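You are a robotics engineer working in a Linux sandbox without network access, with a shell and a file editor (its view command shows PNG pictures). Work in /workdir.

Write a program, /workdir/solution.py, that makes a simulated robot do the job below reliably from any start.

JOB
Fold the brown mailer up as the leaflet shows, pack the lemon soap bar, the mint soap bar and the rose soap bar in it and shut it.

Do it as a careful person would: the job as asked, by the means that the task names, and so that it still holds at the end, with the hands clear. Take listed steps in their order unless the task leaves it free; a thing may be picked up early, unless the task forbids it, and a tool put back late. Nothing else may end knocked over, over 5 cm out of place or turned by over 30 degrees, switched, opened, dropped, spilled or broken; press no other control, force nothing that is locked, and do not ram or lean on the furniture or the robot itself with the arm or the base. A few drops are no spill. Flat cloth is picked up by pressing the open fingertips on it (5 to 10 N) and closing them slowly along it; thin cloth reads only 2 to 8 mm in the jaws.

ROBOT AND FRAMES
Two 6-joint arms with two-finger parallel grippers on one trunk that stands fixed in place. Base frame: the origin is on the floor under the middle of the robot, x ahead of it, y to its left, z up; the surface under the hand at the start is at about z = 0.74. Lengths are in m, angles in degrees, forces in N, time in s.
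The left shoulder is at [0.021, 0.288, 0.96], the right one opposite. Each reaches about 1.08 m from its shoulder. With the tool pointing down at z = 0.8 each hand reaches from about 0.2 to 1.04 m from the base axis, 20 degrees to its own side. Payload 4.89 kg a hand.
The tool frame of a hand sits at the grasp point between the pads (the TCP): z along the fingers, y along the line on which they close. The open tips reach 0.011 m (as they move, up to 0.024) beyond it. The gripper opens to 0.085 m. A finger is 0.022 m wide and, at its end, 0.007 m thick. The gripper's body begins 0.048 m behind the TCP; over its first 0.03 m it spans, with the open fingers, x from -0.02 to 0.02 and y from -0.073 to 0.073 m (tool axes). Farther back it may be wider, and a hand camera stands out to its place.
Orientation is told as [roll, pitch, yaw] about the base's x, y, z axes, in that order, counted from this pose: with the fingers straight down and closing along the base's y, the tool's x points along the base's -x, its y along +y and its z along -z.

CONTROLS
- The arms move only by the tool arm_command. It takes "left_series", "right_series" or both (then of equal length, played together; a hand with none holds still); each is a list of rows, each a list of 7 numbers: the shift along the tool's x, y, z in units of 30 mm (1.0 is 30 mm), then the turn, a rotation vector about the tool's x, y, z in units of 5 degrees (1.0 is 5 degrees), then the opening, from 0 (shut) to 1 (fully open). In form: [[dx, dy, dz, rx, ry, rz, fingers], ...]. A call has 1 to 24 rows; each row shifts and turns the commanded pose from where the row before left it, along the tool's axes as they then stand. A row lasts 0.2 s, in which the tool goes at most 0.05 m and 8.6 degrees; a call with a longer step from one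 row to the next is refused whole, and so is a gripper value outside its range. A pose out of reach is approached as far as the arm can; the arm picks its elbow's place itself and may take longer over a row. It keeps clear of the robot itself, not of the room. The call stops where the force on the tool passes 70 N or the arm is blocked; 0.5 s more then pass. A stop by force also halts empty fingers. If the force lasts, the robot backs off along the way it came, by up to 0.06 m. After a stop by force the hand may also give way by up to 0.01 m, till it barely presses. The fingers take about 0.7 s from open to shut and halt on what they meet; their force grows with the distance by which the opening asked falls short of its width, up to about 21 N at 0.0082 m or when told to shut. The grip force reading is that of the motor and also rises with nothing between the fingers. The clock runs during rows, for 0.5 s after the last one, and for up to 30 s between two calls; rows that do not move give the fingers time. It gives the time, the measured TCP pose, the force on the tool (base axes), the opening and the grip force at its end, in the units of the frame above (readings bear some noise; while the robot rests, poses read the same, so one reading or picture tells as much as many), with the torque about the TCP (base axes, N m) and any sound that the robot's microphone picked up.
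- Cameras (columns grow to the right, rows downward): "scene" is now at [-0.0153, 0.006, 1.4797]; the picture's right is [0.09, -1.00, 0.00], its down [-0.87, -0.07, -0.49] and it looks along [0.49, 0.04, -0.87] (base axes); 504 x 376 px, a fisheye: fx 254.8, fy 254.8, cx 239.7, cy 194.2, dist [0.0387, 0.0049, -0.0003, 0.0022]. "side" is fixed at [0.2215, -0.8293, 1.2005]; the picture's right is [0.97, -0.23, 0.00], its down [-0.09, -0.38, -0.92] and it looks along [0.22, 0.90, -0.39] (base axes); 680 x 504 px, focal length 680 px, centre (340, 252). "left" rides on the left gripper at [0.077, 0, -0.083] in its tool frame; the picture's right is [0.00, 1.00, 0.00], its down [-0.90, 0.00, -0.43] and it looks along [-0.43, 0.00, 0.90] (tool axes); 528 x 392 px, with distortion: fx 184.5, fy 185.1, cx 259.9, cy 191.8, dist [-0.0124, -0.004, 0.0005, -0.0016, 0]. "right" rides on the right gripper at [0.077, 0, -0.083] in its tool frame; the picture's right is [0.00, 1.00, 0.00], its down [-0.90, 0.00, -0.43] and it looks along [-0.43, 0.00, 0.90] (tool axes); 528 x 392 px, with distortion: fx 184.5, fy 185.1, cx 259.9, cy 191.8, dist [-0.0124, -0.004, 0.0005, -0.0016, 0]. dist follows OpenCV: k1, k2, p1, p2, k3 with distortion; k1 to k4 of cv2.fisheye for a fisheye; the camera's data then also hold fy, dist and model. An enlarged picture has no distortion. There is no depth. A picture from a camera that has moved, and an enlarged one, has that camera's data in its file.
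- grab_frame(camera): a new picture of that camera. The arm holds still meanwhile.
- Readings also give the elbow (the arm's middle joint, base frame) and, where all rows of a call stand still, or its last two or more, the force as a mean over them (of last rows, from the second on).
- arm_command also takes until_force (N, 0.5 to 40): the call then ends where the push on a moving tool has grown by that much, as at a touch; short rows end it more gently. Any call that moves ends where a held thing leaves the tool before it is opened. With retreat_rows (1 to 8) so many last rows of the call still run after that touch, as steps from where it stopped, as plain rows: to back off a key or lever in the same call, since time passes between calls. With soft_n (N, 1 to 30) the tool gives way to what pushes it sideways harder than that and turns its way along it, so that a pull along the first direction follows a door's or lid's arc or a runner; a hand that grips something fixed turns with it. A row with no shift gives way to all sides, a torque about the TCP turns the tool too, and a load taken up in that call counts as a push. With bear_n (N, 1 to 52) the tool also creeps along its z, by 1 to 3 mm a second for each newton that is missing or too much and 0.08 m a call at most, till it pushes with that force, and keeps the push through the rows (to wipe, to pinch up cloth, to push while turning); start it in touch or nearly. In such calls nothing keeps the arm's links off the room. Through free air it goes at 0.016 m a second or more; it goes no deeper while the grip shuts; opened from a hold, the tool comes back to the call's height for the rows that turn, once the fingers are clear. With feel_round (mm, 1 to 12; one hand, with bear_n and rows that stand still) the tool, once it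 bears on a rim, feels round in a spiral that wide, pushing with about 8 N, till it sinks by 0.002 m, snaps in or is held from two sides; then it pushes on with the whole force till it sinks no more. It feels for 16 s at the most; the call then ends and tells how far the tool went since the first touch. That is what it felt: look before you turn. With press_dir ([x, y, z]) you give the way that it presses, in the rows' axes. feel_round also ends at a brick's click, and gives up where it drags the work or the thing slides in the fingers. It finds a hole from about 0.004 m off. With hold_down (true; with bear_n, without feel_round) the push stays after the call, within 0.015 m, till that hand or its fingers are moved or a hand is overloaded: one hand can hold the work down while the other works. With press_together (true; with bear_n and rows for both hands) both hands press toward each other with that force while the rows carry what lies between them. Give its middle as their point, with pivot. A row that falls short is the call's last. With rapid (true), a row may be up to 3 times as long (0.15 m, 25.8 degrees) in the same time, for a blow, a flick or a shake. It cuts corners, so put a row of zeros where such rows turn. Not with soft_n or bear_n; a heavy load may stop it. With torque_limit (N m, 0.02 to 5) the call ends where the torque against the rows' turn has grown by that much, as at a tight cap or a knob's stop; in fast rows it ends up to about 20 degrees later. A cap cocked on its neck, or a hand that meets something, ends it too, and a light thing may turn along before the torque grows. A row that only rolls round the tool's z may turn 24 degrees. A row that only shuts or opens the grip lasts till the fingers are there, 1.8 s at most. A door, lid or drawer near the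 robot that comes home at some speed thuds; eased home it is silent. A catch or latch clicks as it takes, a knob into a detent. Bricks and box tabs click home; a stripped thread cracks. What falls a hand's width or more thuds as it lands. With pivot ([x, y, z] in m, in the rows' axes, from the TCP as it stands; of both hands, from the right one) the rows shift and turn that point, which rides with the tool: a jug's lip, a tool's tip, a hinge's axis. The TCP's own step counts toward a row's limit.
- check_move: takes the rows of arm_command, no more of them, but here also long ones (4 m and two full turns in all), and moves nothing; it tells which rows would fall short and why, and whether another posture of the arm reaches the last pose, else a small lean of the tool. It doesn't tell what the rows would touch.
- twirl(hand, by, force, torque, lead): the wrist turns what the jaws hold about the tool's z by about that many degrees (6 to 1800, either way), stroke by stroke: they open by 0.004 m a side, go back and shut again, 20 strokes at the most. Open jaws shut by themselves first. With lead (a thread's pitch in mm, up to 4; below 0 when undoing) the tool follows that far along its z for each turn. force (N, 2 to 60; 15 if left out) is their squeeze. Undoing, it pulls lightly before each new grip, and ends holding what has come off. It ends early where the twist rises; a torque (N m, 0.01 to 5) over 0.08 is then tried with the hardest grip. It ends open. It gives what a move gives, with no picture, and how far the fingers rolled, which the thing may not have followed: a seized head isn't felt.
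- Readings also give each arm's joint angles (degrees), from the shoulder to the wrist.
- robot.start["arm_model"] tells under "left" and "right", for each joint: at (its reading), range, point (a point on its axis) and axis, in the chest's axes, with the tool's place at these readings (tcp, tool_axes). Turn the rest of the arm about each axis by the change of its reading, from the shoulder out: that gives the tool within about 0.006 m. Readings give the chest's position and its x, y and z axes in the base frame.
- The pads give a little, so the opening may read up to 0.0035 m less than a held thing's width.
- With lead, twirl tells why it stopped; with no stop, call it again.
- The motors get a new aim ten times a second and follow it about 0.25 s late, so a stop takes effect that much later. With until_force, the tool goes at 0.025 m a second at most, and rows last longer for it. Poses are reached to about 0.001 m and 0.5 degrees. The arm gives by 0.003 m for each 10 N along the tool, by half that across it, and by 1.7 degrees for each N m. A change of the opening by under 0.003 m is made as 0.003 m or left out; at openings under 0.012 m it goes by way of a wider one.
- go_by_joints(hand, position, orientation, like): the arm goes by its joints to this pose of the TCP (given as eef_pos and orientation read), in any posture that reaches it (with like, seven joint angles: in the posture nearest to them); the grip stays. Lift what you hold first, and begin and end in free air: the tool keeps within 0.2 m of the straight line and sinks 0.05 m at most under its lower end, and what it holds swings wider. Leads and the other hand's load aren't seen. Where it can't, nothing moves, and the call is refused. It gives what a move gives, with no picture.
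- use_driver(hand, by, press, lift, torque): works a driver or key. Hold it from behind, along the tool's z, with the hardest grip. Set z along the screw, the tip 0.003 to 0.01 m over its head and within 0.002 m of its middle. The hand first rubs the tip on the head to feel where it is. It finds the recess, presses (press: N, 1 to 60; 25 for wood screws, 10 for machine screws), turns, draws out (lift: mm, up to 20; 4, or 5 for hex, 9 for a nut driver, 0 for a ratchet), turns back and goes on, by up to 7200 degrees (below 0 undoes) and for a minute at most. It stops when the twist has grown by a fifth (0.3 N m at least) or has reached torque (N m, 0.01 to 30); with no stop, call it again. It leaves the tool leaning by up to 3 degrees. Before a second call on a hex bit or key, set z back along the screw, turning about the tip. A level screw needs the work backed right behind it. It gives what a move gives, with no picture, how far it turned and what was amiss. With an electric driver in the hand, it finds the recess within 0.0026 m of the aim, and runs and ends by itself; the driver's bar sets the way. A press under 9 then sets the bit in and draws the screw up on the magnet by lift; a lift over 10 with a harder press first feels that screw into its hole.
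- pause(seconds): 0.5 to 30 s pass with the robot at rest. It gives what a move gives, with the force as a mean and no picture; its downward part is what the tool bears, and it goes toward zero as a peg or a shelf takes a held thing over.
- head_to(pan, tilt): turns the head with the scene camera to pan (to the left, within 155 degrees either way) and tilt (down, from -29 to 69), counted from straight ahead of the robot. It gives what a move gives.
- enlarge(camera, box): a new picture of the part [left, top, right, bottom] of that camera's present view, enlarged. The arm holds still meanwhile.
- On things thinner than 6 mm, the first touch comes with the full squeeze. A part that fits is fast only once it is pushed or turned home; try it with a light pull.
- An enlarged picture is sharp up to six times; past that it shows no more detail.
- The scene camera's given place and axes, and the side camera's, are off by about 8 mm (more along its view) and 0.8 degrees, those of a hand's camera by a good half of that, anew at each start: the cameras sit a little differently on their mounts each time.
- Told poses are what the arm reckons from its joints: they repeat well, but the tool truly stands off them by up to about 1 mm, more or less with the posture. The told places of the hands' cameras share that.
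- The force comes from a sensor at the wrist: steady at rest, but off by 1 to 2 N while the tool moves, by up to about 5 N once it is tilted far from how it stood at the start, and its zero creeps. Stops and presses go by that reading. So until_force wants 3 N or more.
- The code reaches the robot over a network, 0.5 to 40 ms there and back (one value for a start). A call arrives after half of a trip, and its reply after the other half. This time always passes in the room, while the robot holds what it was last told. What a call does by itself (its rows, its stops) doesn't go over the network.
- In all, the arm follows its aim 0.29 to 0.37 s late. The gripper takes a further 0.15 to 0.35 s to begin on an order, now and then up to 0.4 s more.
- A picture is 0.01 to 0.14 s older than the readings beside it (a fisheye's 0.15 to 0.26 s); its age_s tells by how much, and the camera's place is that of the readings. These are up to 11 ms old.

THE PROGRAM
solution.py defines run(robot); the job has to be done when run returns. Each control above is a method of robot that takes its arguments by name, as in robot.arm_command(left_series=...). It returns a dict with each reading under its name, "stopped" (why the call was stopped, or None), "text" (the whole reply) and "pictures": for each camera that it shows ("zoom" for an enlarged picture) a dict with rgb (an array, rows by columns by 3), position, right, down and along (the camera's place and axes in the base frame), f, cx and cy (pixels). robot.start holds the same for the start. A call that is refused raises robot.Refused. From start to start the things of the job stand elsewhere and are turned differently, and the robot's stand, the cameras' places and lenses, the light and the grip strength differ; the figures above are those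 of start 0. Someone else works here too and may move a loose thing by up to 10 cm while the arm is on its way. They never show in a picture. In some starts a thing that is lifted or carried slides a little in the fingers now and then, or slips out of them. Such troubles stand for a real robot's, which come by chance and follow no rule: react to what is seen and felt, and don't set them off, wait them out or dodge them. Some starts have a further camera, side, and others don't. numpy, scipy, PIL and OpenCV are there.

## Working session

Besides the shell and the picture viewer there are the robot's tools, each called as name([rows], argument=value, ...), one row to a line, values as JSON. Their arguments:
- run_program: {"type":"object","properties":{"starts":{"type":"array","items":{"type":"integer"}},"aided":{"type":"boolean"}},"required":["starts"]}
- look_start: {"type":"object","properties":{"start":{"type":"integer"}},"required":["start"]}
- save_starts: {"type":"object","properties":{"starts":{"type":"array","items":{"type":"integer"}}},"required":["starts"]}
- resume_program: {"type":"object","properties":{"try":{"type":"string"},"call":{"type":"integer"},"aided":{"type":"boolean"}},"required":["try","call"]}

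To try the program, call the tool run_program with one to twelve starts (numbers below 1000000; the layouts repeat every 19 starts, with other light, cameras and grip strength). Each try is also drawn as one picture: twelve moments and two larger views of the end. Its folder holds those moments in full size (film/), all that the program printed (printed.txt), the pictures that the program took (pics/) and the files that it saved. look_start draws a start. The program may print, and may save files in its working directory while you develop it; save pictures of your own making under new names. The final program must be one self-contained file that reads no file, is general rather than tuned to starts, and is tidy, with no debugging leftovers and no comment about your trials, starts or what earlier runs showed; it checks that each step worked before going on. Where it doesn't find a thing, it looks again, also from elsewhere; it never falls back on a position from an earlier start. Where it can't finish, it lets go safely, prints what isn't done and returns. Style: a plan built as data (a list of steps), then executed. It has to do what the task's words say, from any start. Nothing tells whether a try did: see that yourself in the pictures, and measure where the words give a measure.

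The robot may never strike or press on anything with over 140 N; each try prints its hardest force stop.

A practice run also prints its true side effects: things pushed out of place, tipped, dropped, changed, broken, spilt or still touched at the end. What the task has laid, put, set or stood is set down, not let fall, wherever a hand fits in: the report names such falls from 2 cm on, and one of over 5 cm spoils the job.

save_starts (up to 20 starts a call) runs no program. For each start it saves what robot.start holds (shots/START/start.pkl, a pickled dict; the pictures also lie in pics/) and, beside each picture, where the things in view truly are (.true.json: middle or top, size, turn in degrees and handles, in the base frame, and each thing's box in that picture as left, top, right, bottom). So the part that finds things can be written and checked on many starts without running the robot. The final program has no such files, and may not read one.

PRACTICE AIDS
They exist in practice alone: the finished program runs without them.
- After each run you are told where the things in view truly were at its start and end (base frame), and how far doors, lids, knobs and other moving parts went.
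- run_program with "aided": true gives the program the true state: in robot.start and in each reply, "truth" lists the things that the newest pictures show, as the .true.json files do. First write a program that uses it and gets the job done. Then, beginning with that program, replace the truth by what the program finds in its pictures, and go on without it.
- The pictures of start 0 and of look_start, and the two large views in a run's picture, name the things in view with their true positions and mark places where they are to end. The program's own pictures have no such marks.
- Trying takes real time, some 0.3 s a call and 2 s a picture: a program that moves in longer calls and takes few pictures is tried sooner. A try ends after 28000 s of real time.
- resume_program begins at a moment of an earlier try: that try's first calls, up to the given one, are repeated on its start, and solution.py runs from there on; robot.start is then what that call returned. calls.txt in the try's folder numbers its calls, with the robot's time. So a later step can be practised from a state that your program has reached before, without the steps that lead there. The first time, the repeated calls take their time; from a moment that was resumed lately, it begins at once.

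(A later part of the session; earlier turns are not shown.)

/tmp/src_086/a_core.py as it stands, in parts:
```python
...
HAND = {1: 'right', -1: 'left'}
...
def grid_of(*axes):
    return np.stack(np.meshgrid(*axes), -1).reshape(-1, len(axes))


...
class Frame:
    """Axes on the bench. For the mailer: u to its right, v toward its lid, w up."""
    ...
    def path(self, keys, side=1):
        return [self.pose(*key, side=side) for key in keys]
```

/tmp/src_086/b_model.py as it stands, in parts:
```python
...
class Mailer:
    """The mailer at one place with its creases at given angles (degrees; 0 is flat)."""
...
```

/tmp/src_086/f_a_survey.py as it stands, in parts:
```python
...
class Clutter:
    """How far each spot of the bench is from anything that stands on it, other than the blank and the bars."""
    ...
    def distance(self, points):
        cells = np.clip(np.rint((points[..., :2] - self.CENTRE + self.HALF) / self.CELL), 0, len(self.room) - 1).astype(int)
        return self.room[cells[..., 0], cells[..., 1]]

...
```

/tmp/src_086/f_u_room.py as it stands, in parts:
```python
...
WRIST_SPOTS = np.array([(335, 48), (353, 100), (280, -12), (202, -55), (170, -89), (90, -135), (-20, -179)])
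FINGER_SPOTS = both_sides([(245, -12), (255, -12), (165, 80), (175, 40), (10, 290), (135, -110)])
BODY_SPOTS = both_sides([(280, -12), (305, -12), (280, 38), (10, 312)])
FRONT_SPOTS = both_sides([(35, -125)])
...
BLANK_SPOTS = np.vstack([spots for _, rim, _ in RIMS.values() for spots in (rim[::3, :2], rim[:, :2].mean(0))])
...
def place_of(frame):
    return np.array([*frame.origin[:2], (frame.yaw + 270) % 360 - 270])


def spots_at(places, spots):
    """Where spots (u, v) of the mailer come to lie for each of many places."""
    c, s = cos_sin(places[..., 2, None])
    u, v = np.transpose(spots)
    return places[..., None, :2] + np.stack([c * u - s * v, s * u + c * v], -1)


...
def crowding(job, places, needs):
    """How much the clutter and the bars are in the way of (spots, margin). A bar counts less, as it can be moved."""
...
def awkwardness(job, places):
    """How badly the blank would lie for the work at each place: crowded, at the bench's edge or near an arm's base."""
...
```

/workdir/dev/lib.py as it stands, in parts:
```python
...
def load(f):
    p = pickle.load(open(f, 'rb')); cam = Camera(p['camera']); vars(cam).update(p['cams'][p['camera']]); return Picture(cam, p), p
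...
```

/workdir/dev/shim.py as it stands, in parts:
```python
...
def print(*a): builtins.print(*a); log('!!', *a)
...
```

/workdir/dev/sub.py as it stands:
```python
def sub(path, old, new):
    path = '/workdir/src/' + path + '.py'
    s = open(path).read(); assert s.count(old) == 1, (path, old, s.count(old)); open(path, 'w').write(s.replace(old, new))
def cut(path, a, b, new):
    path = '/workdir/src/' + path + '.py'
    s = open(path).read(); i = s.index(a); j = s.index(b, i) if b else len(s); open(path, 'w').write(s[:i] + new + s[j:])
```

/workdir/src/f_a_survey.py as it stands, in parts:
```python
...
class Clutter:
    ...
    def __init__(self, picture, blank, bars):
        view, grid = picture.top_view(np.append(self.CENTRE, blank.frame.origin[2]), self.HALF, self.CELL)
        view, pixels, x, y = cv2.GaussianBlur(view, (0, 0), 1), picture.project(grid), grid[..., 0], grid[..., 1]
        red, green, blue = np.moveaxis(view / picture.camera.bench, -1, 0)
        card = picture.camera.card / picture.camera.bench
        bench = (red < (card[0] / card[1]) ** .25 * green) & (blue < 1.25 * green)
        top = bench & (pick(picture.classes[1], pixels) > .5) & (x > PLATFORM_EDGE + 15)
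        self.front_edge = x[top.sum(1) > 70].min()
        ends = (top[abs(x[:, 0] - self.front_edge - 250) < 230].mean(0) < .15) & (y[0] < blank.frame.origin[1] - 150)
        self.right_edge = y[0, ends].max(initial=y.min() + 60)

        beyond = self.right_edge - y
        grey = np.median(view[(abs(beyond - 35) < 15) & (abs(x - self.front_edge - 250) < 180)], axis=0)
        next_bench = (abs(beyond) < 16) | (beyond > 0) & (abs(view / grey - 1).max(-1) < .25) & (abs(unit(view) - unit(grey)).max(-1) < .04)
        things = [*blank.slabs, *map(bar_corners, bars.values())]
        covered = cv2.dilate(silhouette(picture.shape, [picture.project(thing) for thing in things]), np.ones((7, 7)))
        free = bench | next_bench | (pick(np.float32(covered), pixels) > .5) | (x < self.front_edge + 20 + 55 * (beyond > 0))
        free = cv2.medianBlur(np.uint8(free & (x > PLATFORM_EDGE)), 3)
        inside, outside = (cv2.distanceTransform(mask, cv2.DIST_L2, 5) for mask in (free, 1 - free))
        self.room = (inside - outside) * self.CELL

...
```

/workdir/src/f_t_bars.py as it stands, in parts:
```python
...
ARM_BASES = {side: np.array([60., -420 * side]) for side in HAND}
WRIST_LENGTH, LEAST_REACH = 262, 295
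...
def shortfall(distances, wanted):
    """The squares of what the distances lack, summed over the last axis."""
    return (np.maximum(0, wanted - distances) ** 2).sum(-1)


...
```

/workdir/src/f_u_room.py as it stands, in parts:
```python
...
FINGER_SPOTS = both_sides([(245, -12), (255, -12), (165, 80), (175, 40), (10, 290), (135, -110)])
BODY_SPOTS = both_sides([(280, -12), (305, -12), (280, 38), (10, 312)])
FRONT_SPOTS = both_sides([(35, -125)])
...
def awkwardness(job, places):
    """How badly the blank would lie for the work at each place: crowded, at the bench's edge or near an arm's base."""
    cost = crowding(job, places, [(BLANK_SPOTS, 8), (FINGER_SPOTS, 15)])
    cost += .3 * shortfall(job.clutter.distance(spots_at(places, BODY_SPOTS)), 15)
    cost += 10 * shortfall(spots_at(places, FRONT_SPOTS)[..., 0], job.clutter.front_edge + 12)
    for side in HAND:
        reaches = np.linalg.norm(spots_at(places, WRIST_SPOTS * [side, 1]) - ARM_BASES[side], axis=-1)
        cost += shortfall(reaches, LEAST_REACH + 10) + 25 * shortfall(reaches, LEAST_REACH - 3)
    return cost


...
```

```bash
cd /workdir; cat dev/lib.py | head -60; cat > /tmp/cl.py <<'EOF'
import sys, pickle, numpy as np, cv2, glob
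ns = {}; exec(''.join(open(f).read() for f in sorted(glob.glob('/workdir/src/*.py'))), ns); globals().update(ns)
d = sys.argv[1]; S = pickle.load(open(d + '/s02.pkl', 'rb'))
room = np.float32(S['room']); fr = Frame(*S['mailer'][0])
img = np.dstack([np.uint8(np.clip(room * 3 + 60, 0, 255))] * 3); img[room <= 0] = (0, 0, 160)
K = 5; img = cv2.resize(img, None, fx=K, fy=K, interpolation=cv2.INTER_NEAREST)
def px(p): c = (np.array(p[:2]) - [450, 0] + 600) / 4 * K + K / 2; return int(c[1]), int(c[0])
for sp, col in ((BLANK_SPOTS, (0, 120, 0)), (FINGER_SPOTS, (255, 0, 0)), (BODY_SPOTS, (0, 200, 255))):
    for p in spots_at(place_of(fr), sp): cv2.circle(img, px(p), 3, col, -1)
for p in eval(sys.argv[2]): cv2.circle(img, px(p), 16, (0, 255, 0), 2)
for n, b in S['bars'].items(): cv2.circle(img, px(b), 35, (255, 0, 255), 2)
cv2.imwrite('/tmp/cl.png', img[::-1, ::-1][250:1150])
EOF
python3 /tmp/cl.py runs/088_start229 "[(450,280),(450,338),(367,305),(520,280),(520,338),(355,385),(385,-453),(475,-453),(565,-453)]"
```

```text
import pickle, glob, sys, re
for f in sorted(glob.glob('/workdir/src/*.py')): exec(open(f).read())
np.set_printoptions(precision=3, suppress=True, linewidth=200)
def load(f):
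    p = pickle.load(open(f, 'rb')); cam = Camera(p['camera']); vars(cam).update(p['cams'][p['camera']]); return Picture(cam, p), p
def truth(p, name):
    T = [t for t in p.get('truth') or [] if t['name'] == name + ' soap bar']
    return T[0] if T else None
```

View /tmp/cl.png

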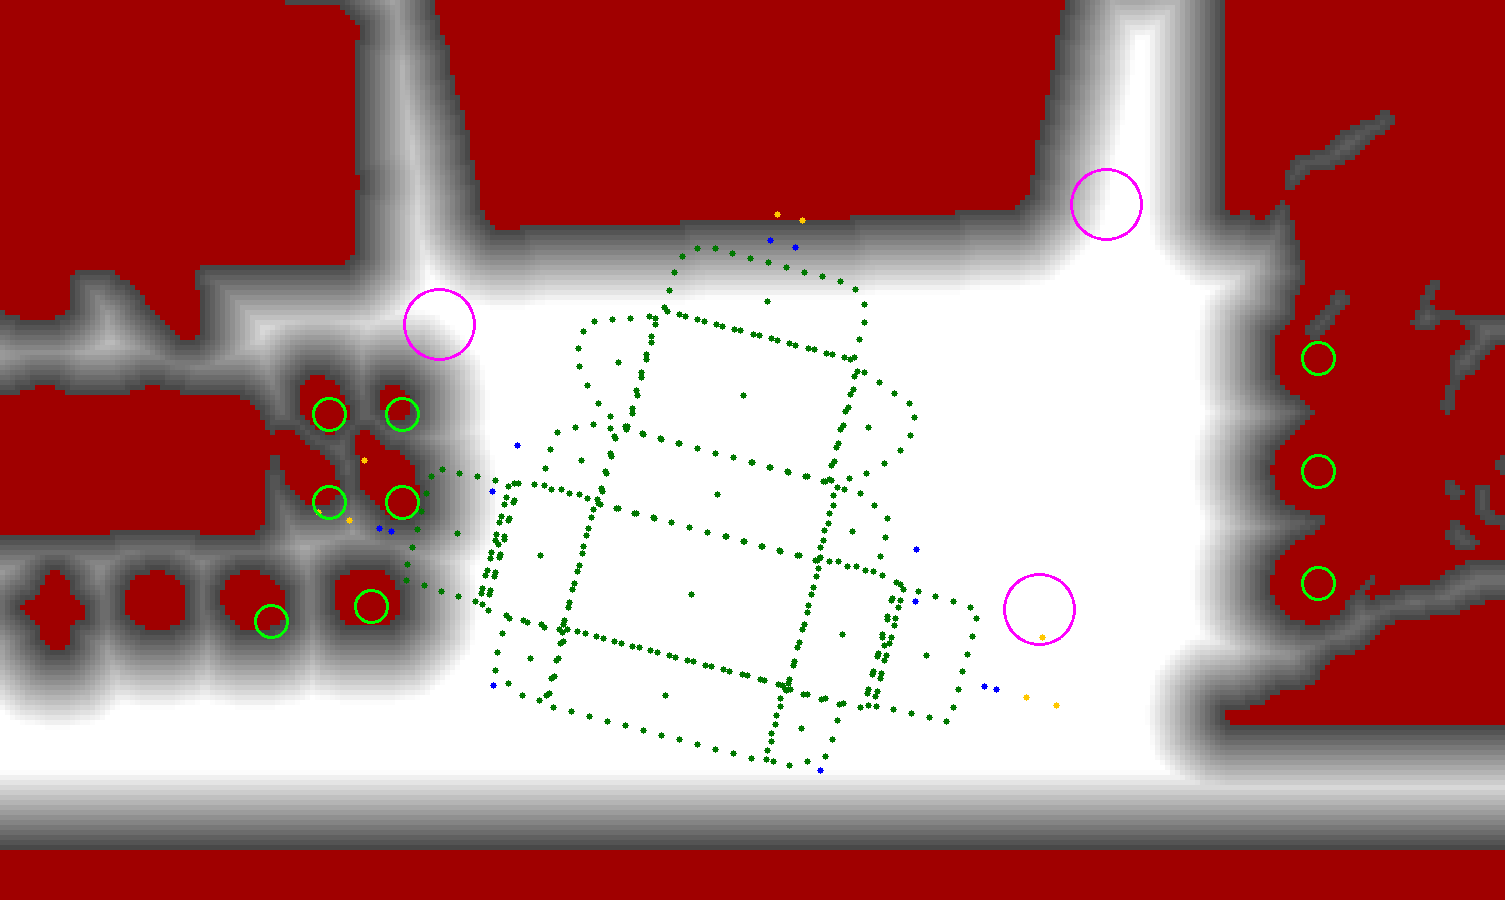

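```bash
cd /workdir; cat > /tmp/pl.py <<'EOF'
import sys, pickle, numpy as np, cv2, glob, re, types
exec(open('/workdir/dev/lib.py').read())
best = {}
for f in sorted(glob.glob('runs/*/s01.pkl')):
    m = re.match(r'runs/(\d+)_start(\d+)', f)
    if int(m.group(1)) >= 60: best.setdefault(int(m.group(2)) % 19, []).append(f)
def mk(S, close):
    job = types.SimpleNamespace(); job.mailer = Mailer(Frame(*S['mailer'][0])); job.frame = job.mailer.frame; job.bars = {n: Frame(*b) for n, b in S['bars'].items()}
    c = job.clutter = Clutter.__new__(Clutter); c.room = np.float32(S['room']); c.front_edge = S.get('edge', 200); c.right_edge = S.get('redge', -600)
    if close:
        free = np.uint8(c.room > 0); free = cv2.morphologyEx(free, cv2.MORPH_OPEN, cv2.getStructuringElement(cv2.MORPH_ELLIPSE, (close, close)))
        i, o = (cv2.distanceTransform(m, cv2.DIST_L2, 5) for m in (free, 1 - free)); c.room = (i - o) * 4
    return job
places = grid_of(np.arange(320., 601, 10), np.arange(-150., 151, 10), np.arange(-110., -69, 5))
for L in sorted(best):
  for f in best[L][-2:]:
    S = pickle.load(open(f, 'rb')); out = '%2d %s' % (L, f[5:17])
    for close in (0, 13):
        job = mk(S, close); now = place_of(job.frame)
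        aw = awkwardness(job, places); costs = aw + .02 * (((places - now) * [1, 1, 3 * (abs(now[2] + 90) < 45)]) ** 2).sum(1)
        i = np.argmin(costs); p = places[i]
        if awkwardness(job, now) < costs.min() + 250: p = now
        out += ' | %s aw %4.0f fin %3.0f body %3.0f' % (np.round(p), awkwardness(job, p), job.clutter.distance(spots_at(p, FINGER_SPOTS)).min(), job.clutter.distance(spots_at(p, BODY_SPOTS[[0,1,2,4,5,6]])).min())
    print(out)
EOF
python3 /tmp/pl.py
```

```text
 0 065_start38/ | [350. -50. -80.] aw  111 fin  36 body  22 | [350. -50. -80.] aw  111 fin  36 body  22
 0 088_start228 | [350. -50. -80.] aw   88 fin  30 body  17 | [350. -50. -80.] aw   88 fin  30 body  18
 1 078_start96/ | [ 370.   50. -105.] aw  179 fin  16 body  -4 | [ 370.   40. -100.] aw  383 fin  11 body  -8
 1 088_start229 | [ 370.   50. -105.] aw  179 fin  16 body  -4 | [ 370.   40. -100.] aw  436 fin   9 body  -4
 2 079_start97/ | [340.   0. -90.] aw   56 fin  32 body   4 | [340.   0. -90.] aw   56 fin  32 body   4
 2 088_start230 | [340.   0. -90.] aw   80 fin  28 body   4 | [340.   0. -90.] aw   80 fin  28 body   4
 3 078_start98/ | [440. -90. -85.] aw    0 fin  34 body  28 | [440. -90. -85.] aw    0 fin  34 body  29
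 3 088_start231 | [440. -90. -90.] aw    3 fin  36 body  47 | [440. -90. -90.] aw    3 fin  36 body  48
 4 063_start4/s | [390.  70. -85.] aw  440 fin  28 body  38 | [390.  70. -85.] aw  440 fin  28 body  38
 4 067_start61/ | [390.  70. -85.] aw  340 fin  28 body  35 | [390.  70. -85.] aw  340 fin  28 body  35
 5 078_start81/ | [340.   0. -90.] aw   86 fin  20 body  50 | [340.   0. -90.] aw   86 fin  21 body  50
 5 088_start233 | [340.   0. -90.] aw  158 fin  20 body  47 | [340.   0. -90.] aw  158 fin  20 body  48
 6 079_start101 | [340. -10. -90.] aw   83 fin  26 body  12 | [340. -10. -90.] aw   83 fin  26 body  12
 6 088_start234 | [340. -10. -90.] aw   83 fin  28 body  12 | [340. -10. -90.] aw   82 fin  28 body  13
 7 067_start64/ | [390. -40. -85.] aw    0 fin  48 body  31 | [390. -40. -85.] aw    0 fin  48 body  32
 7 079_start102 | [390. -40. -85.] aw    0 fin  44 body  28 | [390. -40. -85.] aw    0 fin  45 body  29
 8 079_start103 | [480.  80. -95.] aw  174 fin  24 body   4 | [480.  80. -95.] aw  174 fin  24 body   4
 8 088_start236 | [480.  80. -95.] aw  178 fin  28 body   4 | [480.  80. -95.] aw  178 fin  28 body   4
 9 087_start218 | [ 486.    8. -114.] aw  174 fin  20 body  83 | [ 486.    8. -114.] aw  174 fin  20 body  84
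 9 088_start237 | [ 487.    8. -114.] aw  176 fin  20 body  83 | [ 487.    8. -114.] aw  176 fin  20 body  83
10 063_start10/ | [430. 150. -90.] aw  535 fin  24 body   4 | [430. 150. -90.] aw  535 fin  24 body   4
10 067_start67/ | [430. 150. -90.] aw  741 fin  24 body   4 | [430. 150. -90.] aw  741 fin  24 body   4
11 065_start49/ | [ 410.  -30. -100.] aw    0 fin  33 body  22 | [ 410.  -30. -100.] aw    0 fin  34 body  22
12 065_start50/ | [383. -43. -76.] aw    3 fin  68 body  28 | [383. -43. -76.] aw    3 fin  68 body  28
13 079_start108 | [340.  30. -95.] aw  407 fin  16 body  53 | [340.  30. -95.] aw  414 fin  16 body  54
13 088_start241 | [340.  30. -95.] aw  336 fin  20 body  30 | [340.  30. -95.] aw  336 fin  20 body  30
14 071_start90/ | [390.  60. -85.] aw   32 fin  32 body  43 | [390.  60. -85.] aw   32 fin  32 body  43
14 088_start242 | [390.  60. -85.] aw   20 fin  32 body  46 | [390.  60. -85.] aw   19 fin  33 body  46
15 078_start110 | [340.  10. -90.] aw 1226 fin  12 body  47 | [340.  10. -90.] aw 1230 fin  12 body  48
15 088_start243 | [340.  10. -90.] aw 1453 fin   8 body  47 | [340.  10. -90.] aw 1448 fin   8 body  48
16 071_start92/ | [410.  50. -80.] aw    3 fin  32 body  55 | [410.  50. -80.] aw    3 fin  32 body  55
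16 088_start244 | [410.  50. -80.] aw    3 fin  32 body  56 | [410.  50. -80.] aw    3 fin  32 body  57
17 065_start55/ | [510.  30. -90.] aw    0 fin  34 body  14 | [510.  30. -90.] aw    0 fin  34 body  14
18 078_start113 | [ 350.   50. -100.] aw 1509 fin  24 body  37 | [ 350.   50. -100.] aw 1509 fin  24 body  38
18 079_start113 | [ 350.   50. -100.] aw 1509 fin  24 body  37 | [ 350.   50. -100.] aw 1509 fin  24 body  38
```

```bash
cd /workdir; cat > /tmp/pl2.py <<'EOF'
src = open('/tmp/pl.py').read().split('for L in sorted(best):')[0]; exec(src)
def aw2(job, places, bw, fm):
    cost = crowding(job, places, [(BLANK_SPOTS, 8), (FINGER_SPOTS, 15)])
    side_fingers = FINGER_SPOTS[abs(FINGER_SPOTS[:, 0]) > 200]
    cost += bw * shortfall(job.clutter.distance(spots_at(places, BODY_SPOTS)), 15)
    cost += 3 * shortfall(job.clutter.distance(spots_at(places, np.array([(270, -12), (-270, -12)]))), fm)
    cost += 10 * shortfall(spots_at(places, FRONT_SPOTS)[..., 0], job.clutter.front_edge + 12)
    for side in HAND:
        reaches = np.linalg.norm(spots_at(places, WRIST_SPOTS * [side, 1]) - ARM_BASES[side], axis=-1)
        cost += shortfall(reaches, LEAST_REACH + 10) + 25 * shortfall(reaches, LEAST_REACH - 3)
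    return cost
for L in sorted(best):
  for f in best[L][-2:]:
    S = pickle.load(open(f, 'rb')); out = '%2d' % L
    for close, bw, fm in ((0, .3, -99), (13, 1, -99), (13, .3, 15), (13, 1, 15)):
        job = mk(S, close); now = place_of(job.frame)
        aw = aw2(job, places, bw, fm); costs = aw + .02 * (((places - now) * [1, 1, 3 * (abs(now[2] + 90) < 45)]) ** 2).sum(1)
        i = np.argmin(costs); p = places[i]
        if aw2(job, now, bw, fm) < costs.min() + 250: p = now
        out += ' | %4.0f %4.0f %4.0f a%4.0f f%2.0f b%2.0f' % (*p, aw2(job, p, bw, fm), job.clutter.distance(spots_at(p, FINGER_SPOTS)).min(), job.clutter.distance(spots_at(p, BODY_SPOTS[[0,1,2,4,5,6]])).min())
    print(out)
EOF
python3 /tmp/pl2.py
```

```text
 0 |  350  -50  -80 a 111 f36 b22 |  350  -50  -80 a 111 f36 b22 |  350  -50  -80 a 111 f36 b22 |  350  -50  -80 a 111 f36 b22
 0 |  350  -50  -80 a  88 f30 b17 |  350  -50  -80 a 104 f30 b18 |  350  -50  -80 a  88 f30 b18 |  350  -50  -80 a 104 f30 b18
 1 |  370   50 -105 a 179 f16 b-4 |  350  -10  -90 a 705 f36 b13 |  370   40 -100 a 499 f11 b-8 |  350  -10  -90 a 705 f36 b13
 1 |  370   50 -105 a 179 f16 b-4 |  350  -10  -90 a 700 f36 b14 |  370   50 -105 a 472 f16 b-22 |  350  -10  -90 a 700 f36 b14
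 2 |  340    0  -90 a  56 f32 b 4 |  340  -10  -90 a  78 f32 b12 |  340    0  -90 a  56 f32 b 4 |  340  -10  -90 a  78 f32 b12
 2 |  340    0  -90 a  80 f28 b 4 |  340  -10  -90 a 158 f28 b12 |  340    0  -90 a  80 f28 b 4 |  340  -10  -90 a 158 f28 b12
 3 |  440  -90  -85 a   0 f34 b28 |  440  -90  -85 a   0 f34 b29 |  440  -90  -85 a   0 f34 b29 |  440  -90  -85 a   0 f34 b29
 3 |  440  -90  -90 a   3 f36 b47 |  450 -100 -100 a   0 f33 b48 |  440  -90  -90 a   3 f36 b48 |  450 -100 -100 a   0 f33 b48
 4 |  390   70  -85 a 440 f28 b38 |  390   70  -85 a 559 f28 b38 |  390   70  -85 a 440 f28 b38 |  390   70  -85 a 559 f28 b38
 4 |  390   70  -85 a 340 f28 b35 |  390   70  -85 a 459 f28 b35 |  390   70  -85 a 340 f28 b35 |  390   70  -85 a 459 f28 b35
 5 |  340    0  -90 a  86 f20 b50 |  340    0  -90 a 256 f21 b50 |  340    0  -90 a  86 f21 b50 |  340    0  -90 a 256 f21 b50
 5 |  340    0  -90 a 158 f20 b47 |  330    0  -90 a 370 f32 b56 |  340    0  -90 a 158 f20 b48 |  330    0  -90 a 370 f32 b56
 6 |  340  -10  -90 a  83 f26 b12 |  340  -10  -90 a 158 f26 b12 |  340  -10  -90 a  83 f26 b12 |  340  -10  -90 a 158 f26 b12
 6 |  340  -10  -90 a  83 f28 b12 |  340  -10  -90 a 154 f28 b13 |  340  -10  -90 a  82 f28 b13 |  340  -10  -90 a 154 f28 b13
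 7 |  390  -40  -85 a   0 f48 b31 |  390  -40  -85 a   0 f48 b32 |  390  -40  -85 a   0 f48 b32 |  390  -40  -85 a   0 f48 b32
 7 |  390  -40  -85 a   0 f44 b28 |  390  -40  -85 a   0 f45 b29 |  390  -40  -85 a   0 f45 b29 |  390  -40  -85 a   0 f45 b29
 8 |  480   80  -95 a 174 f24 b 4 |  490  130  -70 a  49 f24 b84 |  480   80  -95 a 174 f24 b 4 |  490  130  -70 a  49 f24 b84
 8 |  480   80  -95 a 178 f28 b 4 |  480   80  -95 a 331 f28 b 4 |  480   80  -95 a 178 f28 b 4 |  480   80  -95 a 331 f28 b 4
 9 |  486    8 -114 a 174 f20 b83 |  460   10 -110 a   0 f41 b72 |  486    8 -114 a 174 f20 b84 |  460   10 -110 a   0 f41 b72
 9 |  487    8 -114 a 176 f20 b83 |  470   20 -110 a   5 f34 b56 |  487    8 -114 a 176 f20 b83 |  470   20 -110 a   5 f34 b56
10 |  430  150  -90 a 535 f24 b 4 |  430  150  -90 a 789 f24 b 4 |  430  150  -90 a 535 f24 b 4 |  430  150  -90 a 789 f24 b 4
10 |  430  150  -90 a 741 f24 b 4 |  430  100  -80 a 774 f28 b65 |  430  150  -90 a 741 f24 b 4 |  430  100  -80 a 774 f28 b65
11 |  410  -30 -100 a   0 f33 b22 |  410  -30 -100 a   0 f34 b22 |  410  -30 -100 a   0 f34 b22 |  410  -30 -100 a   0 f34 b22
12 |  383  -43  -76 a   3 f68 b28 |  383  -43  -76 a   3 f68 b28 |  383  -43  -76 a   3 f68 b28 |  383  -43  -76 a   3 f68 b28
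13 |  340   30  -95 a 407 f16 b53 |  340   30  -95 a 964 f16 b54 |  340   30  -95 a 414 f16 b54 |  340   30  -95 a 964 f16 b54
13 |  340   30  -95 a 336 f20 b30 |  340   30  -95 a 842 f20 b30 |  340   30  -95 a 336 f20 b30 |  340   30  -95 a 842 f20 b30
14 |  390   60  -85 a  32 f32 b43 |  390   60  -85 a  73 f32 b43 |  390   60  -85 a  32 f32 b43 |  390   60  -85 a  73 f32 b43
14 |  390   60  -85 a  20 f32 b46 |  390   60  -85 a  29 f33 b46 |  390   60  -85 a  19 f33 b46 |  390   60  -85 a  29 f33 b46
15 |  340   10  -90 a1226 f12 b47 |  340   20  -90 a2180 f12 b56 |  340   10  -90 a1230 f12 b48 |  340   20  -90 a2180 f12 b56
15 |  340   10  -90 a1453 f 8 b47 |  340   10  -90 a2631 f 8 b48 |  340   10  -90 a1448 f 8 b48 |  340   10  -90 a2631 f 8 b48
16 |  410   50  -80 a   3 f32 b55 |  400   30  -80 a   5 f44 b48 |  410   50  -80 a   3 f32 b55 |  400   30  -80 a   5 f44 b48
16 |  410   50  -80 a   3 f32 b56 |  400   30  -80 a   5 f44 b44 |  410   50  -80 a   3 f32 b57 |  400   30  -80 a   5 f44 b44
17 |  510   30  -90 a   0 f34 b14 |  510   30  -90 a   0 f34 b14 |  510   30  -90 a   0 f34 b14 |  510   30  -90 a   0 f34 b14
18 |  350   50 -100 a1509 f24 b37 |  350   50 -100 a1628 f24 b38 |  350   50 -100 a1509 f24 b38 |  350   50 -100 a1628 f24 b38
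18 |  350   50 -100 a1509 f24 b37 |  350   50 -100 a1628 f24 b38 |  350   50 -100 a1509 f24 b38 |  350   50 -100 a1628 f24 b38
```

```bash
cd /workdir; cat > /tmp/e2.py <<'EOF'
import sys; sys.path.insert(0, '/workdir/dev')
from sub import *
sub('f_u_room', "(280, 38), (10, 312)])", "(280, 38), (10, 305)])")
sub('f_u_room', "cost += .3 * shortfall(job.clutter.distance", "cost += shortfall(job.clutter.distance")
sub('f_a_survey', """        inside, outside = (""", """        # Gaps that are too narrow for a hand count as taken.
        free = cv2.morphologyEx(free, cv2.MORPH_OPEN, cv2.getStructuringElement(cv2.MORPH_ELLIPSE, (13, 13)))
        inside, outside = (""")
EOF
python3 /tmp/e2.py; sed -i 's/for close in (0, 13)/for close in (13,)/' /tmp/pl.py; python3 /tmp/pl.py; dev/build; python3 -c "print([(s, s%19) for s in range(247,270)])"
```

```text
 0 065_start38/ | [350. -50. -80.] aw  111 fin  36 body  22
 0 088_start228 | [350. -50. -80.] aw   81 fin  30 body  18
 1 078_start96/ | [ 360.   40. -100.] aw  653 fin   6 body   4
 1 088_start229 | [350. -10. -90.] aw  700 fin  36 body  14
 2 079_start97/ | [340. -10. -90.] aw   60 fin  32 body  12
 2 088_start230 | [340. -10. -90.] aw   78 fin  28 body  12
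 3 078_start98/ | [440. -90. -90.] aw    0 fin  36 body  38
 3 088_start231 | [440. -90. -90.] aw    0 fin  36 body  48
 4 063_start4/s | [390.  70. -85.] aw  407 fin  28 body  38
 4 067_start61/ | [390.  70. -85.] aw  307 fin  28 body  35
 5 078_start81/ | [340.  10. -90.] aw  149 fin  23 body  42
 5 088_start233 | [340.  10. -90.] aw  221 fin  20 body  39
 6 079_start101 | [340. -10. -90.] aw   78 fin  26 body  12
 6 088_start234 | [340. -10. -90.] aw   74 fin  28 body  13
 7 067_start64/ | [390. -40. -85.] aw    0 fin  48 body  32
 7 079_start102 | [390. -40. -85.] aw    0 fin  45 body  29
 8 079_start103 | [480.  80. -95.] aw  257 fin  24 body   4
 8 088_start236 | [480.  80. -95.] aw  242 fin  28 body   4
 9 087_start218 | [ 486.    8. -114.] aw  100 fin  20 body  84
 9 088_start237 | [ 487.    8. -114.] aw  183 fin  20 body  83
10 063_start10/ | [430. 150. -90.] aw  565 fin  24 body   4
10 067_start67/ | [430. 130. -90.] aw  718 fin  24 body  28
11 065_start49/ | [ 410.  -30. -100.] aw    0 fin  34 body  22
12 065_start50/ | [383. -43. -76.] aw    3 fin  68 body  28
13 079_start108 | [ 340.   50. -100.] aw  560 fin  21 body  36
13 088_start241 | [340.  30. -95.] aw  290 fin  20 body  30
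14 071_start90/ | [390.  60. -85.] aw   15 fin  32 body  43
14 088_start242 | [390.  60. -85.] aw   15 fin  33 body  46
15 078_start110 | [ 340.   50. -100.] aw 1615 fin  16 body  36
15 088_start243 | [330.   0. -90.] aw 1943 fin  20 body  41
16 071_start92/ | [410.  50. -80.] aw    0 fin  32 body  55
16 088_start244 | [410.  50. -80.] aw    0 fin  32 body  57
17 065_start55/ | [ 520.   40. -100.] aw   18 fin  28 body  12
18 078_start113 | [ 350.   50. -100.] aw 1516 fin  24 body  38
18 079_start113 | [ 350.   50. -100.] aw 1516 fin  24 body  38
[(247, 0), (248, 1), (249, 2), (250, 3), (251, 4), (252, 5), (253, 6), (254, 7), (255, 8), (256, 9), (257, 10), (258, 11), (259, 12), (260, 13), (261, 14), (262, 15), (263, 16), (264, 17), (265, 18), (266, 0), (267, 1), (268, 2), (269, 3)]
```

run_program(starts=[247,248,249,250,252,255,256,257,260,262,263,267], aided=true)

```text
start 247: the program ran to its end; ended at 752 s after 340 calls; force stops 0; side effects: none; picture: runs/096_start247/film.png
truly, at the start (base frame, m): brown mailer middle [0.353, -0.044, 0.741], turned -96.0 degrees; lemon soap bar middle [0.58, 0.125, 0.748], turned -33.0 degrees; brown mailer inside top [0.357, -0.044, 0.743], turned -96.0 degrees; mint soap bar middle [0.478, -0.254, 0.748], turned 62.0 degrees; rose soap bar middle [0.59, -0.301, 0.748], turned -170.0 degrees; filter housing middle [0.565, -0.503, 0.789], turned -90.0 degrees; filter housing middle [0.475, -0.503, 0.789], turned -90.0 degrees; silt cartridge middle [0.56, -0.585, 0.783], turned -90.0 degrees; mineral cartridge middle [0.48, -0.585, 0.783], turned -90.0 degrees; filter housing middle [0.385, -0.503, 0.789], turned -90.0 degrees; blue button middle [0.52, 0.23, 0.747], turned -90.0 degrees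; carbon cartridge middle [0.4, -0.585, 0.783], turned -90.0 degrees; red button middle [0.52, 0.288, 0.747], turned -90.0 degrees; red ringed valve middle [0.45, 0.23, 0.774], turned -90.0 degrees; brown mailer left lid wing middle [0.528, 0.044, 0.741], turned to 0.0 degrees (shut 90.0, open 0.0); soap parcel leaflet middle [0.771, -0.066, 0.873], turned -88.0 degrees
truly, at the end (base frame, m): brown mailer middle [0.358, -0.05, 0.741], turned -80.0 degrees; lemon soap bar middle [0.355, 0.005, 0.751], turned -84.0 degrees; brown mailer inside top [0.362, -0.049, 0.743], turned -80.0 degrees; mint soap bar middle [0.372, -0.104, 0.751], turned -78.0 degrees; rose soap bar middle [0.362, -0.05, 0.751], turned -79.0 degrees; blue ringed valve middle [0.45, 0.288, 0.774], turned -90.0 degrees; valve collar middle [0.355, 0.335, 0.754], turned -90.0 degrees; red ringed valve middle [0.45, 0.23, 0.774], turned -90.0 degrees; spout ring middle [0.367, 0.255, 0.746], turned -90.0 degrees; valve collar middle [0.355, 0.41, 0.754], turned -90.0 degrees; red button middle [0.52, 0.288, 0.747], turned -90.0 degrees; brown mailer right wall top middle [0.374, -0.139, 0.804], turned to 92.8 degrees (shut 90.0, open 0.0); filter housing middle [0.385, -0.503, 0.789], turned -90.0 degrees; filter housing middle [0.475, -0.503, 0.789], turned -90.0 degrees; blue button middle [0.52, 0.23, 0.747], turned -90.0 degrees; brown mailer right outer wall middle [0.375, -0.142, 0.773], turned to 89.6 degrees (shut 90.0, open 0.0)
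truly, parts that move: brown mailer left lid wing turns from 90 (shut) to 0 (open) degrees: 0 at the start, -1.6 to 152.8 on the way, 89.6 at the end; brown mailer right inner wall turns from 90 (shut) to 0 (open) degrees: -0 at the start, -0 to 140.1 on the way, 86.5 at the end; brown mailer right wall top turns from 90 (shut) to 0 (open) degrees: -0 at the start, -0 to 94.6 on the way, 92.8 at the end; brown mailer back wall turns from 90 (shut) to 0 (open) degrees: -0 at the start, -0 to 145.7 on the way, 91 at the end; brown mailer lid turns from 90 (shut) to 0 (open) degrees: -0 at the start, -12.6 to 90.7 on the way, 90.7 at the end; brown mailer right back ear turns from 90 (shut) to 0 (open) degrees: 0 at the start, -21.8 to 157.5 on the way, 89.8 at the end; brown mailer left back ear turns from 90 (shut) to 0 (open) degrees: 0 at the start, -21.8 to 156 on the way, 89.5 at the end; brown mailer right outer wall turns from 90 (shut) to 0 (open) degrees: -0 at the start, -0.1 to 90.5 on the way, 89.6 at the end

start 248: the program ran to its end; ended at 744 s after 339 calls; force stops 0; side effects: none; picture: runs/096_start248/film.png
truly, at the start (base frame, m): brown mailer middle [0.311, -0.013, 0.741], turned -103.0 degrees; lemon soap bar middle [0.591, 0.251, 0.748], turned 127.0 degrees; brown mailer inside top [0.315, -0.014, 0.743], turned -103.0 degrees; mint soap bar middle [0.36, -0.231, 0.748], turned 160.0 degrees; rose soap bar middle [0.688, -0.286, 0.748], turned -93.0 degrees; filter housing middle [0.565, -0.453, 0.789], turned -90.0 degrees; filter housing middle [0.475, -0.453, 0.789], turned -90.0 degrees; blue button middle [0.52, 0.28, 0.747], turned -90.0 degrees; red ringed valve middle [0.45, 0.28, 0.774], turned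 -90.0 degrees; red button middle [0.52, 0.338, 0.747], turned -90.0 degrees; blue ringed valve middle [0.45, 0.338, 0.774], turned -90.0 degrees; filter housing middle [0.385, -0.453, 0.789], turned -90.0 degrees; brown mailer left lid wing middle [0.495, 0.053, 0.741], turned to 0.0 degrees (shut 90.0, open 0.0); silt cartridge middle [0.56, -0.535, 0.783], turned -90.0 degrees; brown mailer right lid wing middle [0.448, -0.152, 0.741], turned to 0.0 degrees (shut 90.0, open 0.0); soap parcel leaflet middle [0.773, 0.0, 0.873], turned -88.0 degrees
truly, at the end (base frame, m): brown mailer middle [0.372, 0.045, 0.741], turned -99.0 degrees; lemon soap bar middle [0.382, 0.094, 0.751], turned 81.0 degrees; brown mailer inside top [0.376, 0.044, 0.743], turned -99.0 degrees; mint soap bar middle [0.37, -0.009, 0.751], turned 85.0 degrees; rose soap bar middle [0.375, 0.043, 0.751], turned -99.0 degrees; blue ringed valve middle [0.45, 0.338, 0.774], turned -90.0 degrees; red ringed valve middle [0.45, 0.28, 0.774], turned -90.0 degrees; filter housing middle [0.385, -0.453, 0.789], turned -90.0 degrees; filter housing middle [0.475, -0.453, 0.789], turned -90.0 degrees; spout ring middle [0.365, 0.309, 0.746], turned -90.0 degrees; valve collar middle [0.355, 0.385, 0.754], turned -90.0 degrees; red button middle [0.52, 0.338, 0.747], turned -90.0 degrees; blue button middle [0.52, 0.28, 0.747], turned -90.0 degrees; brown mailer left wall top middle [0.385, 0.134, 0.805], turned to 89.0 degrees (shut 90.0, open 0.0); filter housing middle [0.565, -0.453, 0.789], turned -90.0 degrees; valve collar middle [0.355, 0.46, 0.754], turned -90.0 degrees
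truly, parts that move: brown mailer left lid wing turns from 90 (shut) to 0 (open) degrees: 0 at the start, 0 to 146.8 on the way, 89 at the end; brown mailer right lid wing turns from 90 (shut) to 0 (open) degrees: 0 at the start, 0 to 146.7 on the way, 89 at the end; brown mailer left inner wall turns from 90 (shut) to 0 (open) degrees: -0 at the start, -0 to 140.3 on the way, 90.3 at the end; brown mailer back wall turns from 90 (shut) to 0 (open) degrees: -0 at the start, -0 to 147.1 on the way, 90.8 at the end; brown mailer lid turns from 90 (shut) to 0 (open) degrees: -0 at the start, -11.4 to 89.5 on the way, 89.5 at the end; brown mailer right back ear turns from 90 (shut) to 0 (open) degrees: 0 at the start, -11.3 to 157.9 on the way, 89.8 at the end; brown mailer left back ear turns from 90 (shut) to 0 (open) degrees: 0 at the start, -25.8 to 159.8 on the way, 89.5 at the end; brown mailer right outer wall turns from 90 (shut) to 0 (open) degrees: -0 at the start, -0 to 90.5 on the way, 89.6 at the end

start 249: the program ran to its end; ended at 764 s after 342 calls; force stops 0; side effects: none; picture: runs/096_start249/film.png
truly, at the start (base frame, m): brown mailer middle [0.354, -0.002, 0.741], turned -71.0 degrees; lemon soap bar middle [0.534, 0.222, 0.748], turned 70.0 degrees; brown mailer inside top [0.358, -0.001, 0.743], turned -71.0 degrees; mint soap bar middle [0.686, -0.243, 0.748], turned -63.0 degrees; rose soap bar middle [0.548, -0.201, 0.748], turned -34.0 degrees; filter housing middle [0.565, -0.453, 0.789], turned -90.0 degrees; red ringed valve middle [0.45, 0.28, 0.774], turned -90.0 degrees; blue button middle [0.52, 0.28, 0.747], turned -90.0 degrees; brown mailer left lid wing middle [0.475, 0.15, 0.741], turned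 to 0.0 degrees (shut 90.0, open 0.0); blue ringed valve middle [0.45, 0.338, 0.774], turned -90.0 degrees; brown mailer tuck flap middle [0.583, 0.077, 0.741], turned to -0.0 degrees (shut 90.0, open 0.0); red button middle [0.52, 0.338, 0.747], turned -90.0 degrees; filter housing middle [0.475, -0.453, 0.789], turned -90.0 degrees; brown mailer lid middle [0.509, 0.051, 0.741], turned to -0.0 degrees (shut 90.0, open 0.0); silt cartridge middle [0.56, -0.535, 0.783], turned -90.0 degrees; brown mailer left back ear middle [0.394, 0.131, 0.741], turned to 0.0 degrees (shut 90.0, open 0.0)
truly, at the end (base frame, m): brown mailer middle [0.348, -0.006, 0.741], turned -88.0 degrees; lemon soap bar middle [0.352, 0.046, 0.751], turned -92.0 degrees; brown mailer inside top [0.352, -0.006, 0.743], turned -88.0 degrees; mint soap bar middle [0.354, -0.058, 0.751], turned -84.0 degrees; rose soap bar middle [0.35, -0.006, 0.751], turned -88.0 degrees; blue ringed valve middle [0.45, 0.338, 0.774], turned -90.0 degrees; red ringed valve middle [0.45, 0.28, 0.774], turned -90.0 degrees; filter housing middle [0.385, -0.453, 0.789], turned -90.0 degrees; filter housing middle [0.475, -0.453, 0.789], turned -90.0 degrees; spout ring middle [0.367, 0.305, 0.746], turned -90.0 degrees; valve collar middle [0.355, 0.385, 0.754], turned -90.0 degrees; red button middle [0.52, 0.338, 0.747], turned -90.0 degrees; blue button middle [0.52, 0.28, 0.747], turned -90.0 degrees; filter housing middle [0.565, -0.453, 0.789], turned -90.0 degrees; valve collar middle [0.355, 0.46, 0.754], turned -90.0 degrees; carbon cartridge middle [0.4, -0.535, 0.783], turned -90.0 degrees
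truly, parts that move: brown mailer left lid wing turns from 90 (shut) to 0 (open) degrees: 0 at the start, 0 to 146.5 on the way, 89 at the end; brown mailer tuck flap turns from 90 (shut) to 0 (open) degrees: -0 at the start, -49.7 to 117.2 on the way, 90 at the end; brown mailer lid turns from 90 (shut) to 0 (open) degrees: -0 at the start, -11.3 to 89.6 on the way, 89.6 at the end; brown mailer left back ear turns from 90 (shut) to 0 (open) degrees: 0 at the start, -27.8 to 158.7 on the way, 89.5 at the end; brown mailer right inner wall turns from 90 (shut) to 0 (open) degrees: -0 at the start, -0 to 140 on the way, 87.1 at the end; brown mailer back wall turns from 90 (shut) to 0 (open) degrees: -0 at the start, -0.1 to 147.7 on the way, 91.1 at the end; brown mailer right back ear turns from 90 (shut) to 0 (open) degrees: 0 at the start, -27.8 to 156.9 on the way, 90 at the end; brown mailer front wall turns from 90 (shut) to 0 (open) degrees: 0 at the start, 0 to 150.3 on the way, 89.2 at the end

start 250: the program ran to its end; ended at 794 s after 352 calls; force stops 0; side effects: none; picture: runs/096_start250/film.png
truly, at the start (base frame, m): brown mailer middle [0.451, -0.13, 0.741], turned -90.0 degrees; lemon soap bar middle [0.67, 0.091, 0.748], turned -22.0 degrees; brown mailer inside top [0.455, -0.13, 0.743], turned -90.0 degrees; mint soap bar middle [0.567, -0.361, 0.748], turned -87.0 degrees; rose soap bar middle [0.735, -0.271, 0.748], turned 158.0 degrees; filter housing middle [0.575, -0.453, 0.789], turned -90.0 degrees; filter housing middle [0.485, -0.453, 0.789], turned -90.0 degrees; filter housing middle [0.665, -0.453, 0.789], turned -90.0 degrees; mineral cartridge middle [0.58, -0.535, 0.783], turned -90.0 degrees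; carbon cartridge middle [0.5, -0.535, 0.783], turned -90.0 degrees; brown mailer right inner wall middle [0.452, -0.324, 0.741], turned to -0.0 degrees (shut 90.0, open 0.0); silt cartridge middle [0.66, -0.535, 0.783], turned -90.0 degrees; brown mailer right wall top middle [0.452, -0.29, 0.741], turned to -0.0 degrees (shut 90.0, open 0.0); brown mailer right back ear middle [0.533, -0.242, 0.741], turned to 0.0 degrees (shut 90.0, open 0.0); brown mailer right outer wall middle [0.451, -0.255, 0.741], turned to -0.0 degrees (shut 90.0, open 0.0); brown mailer right lid wing middle [0.616, -0.234, 0.741], turned to 0.0 degrees (shut 90.0, open 0.0)
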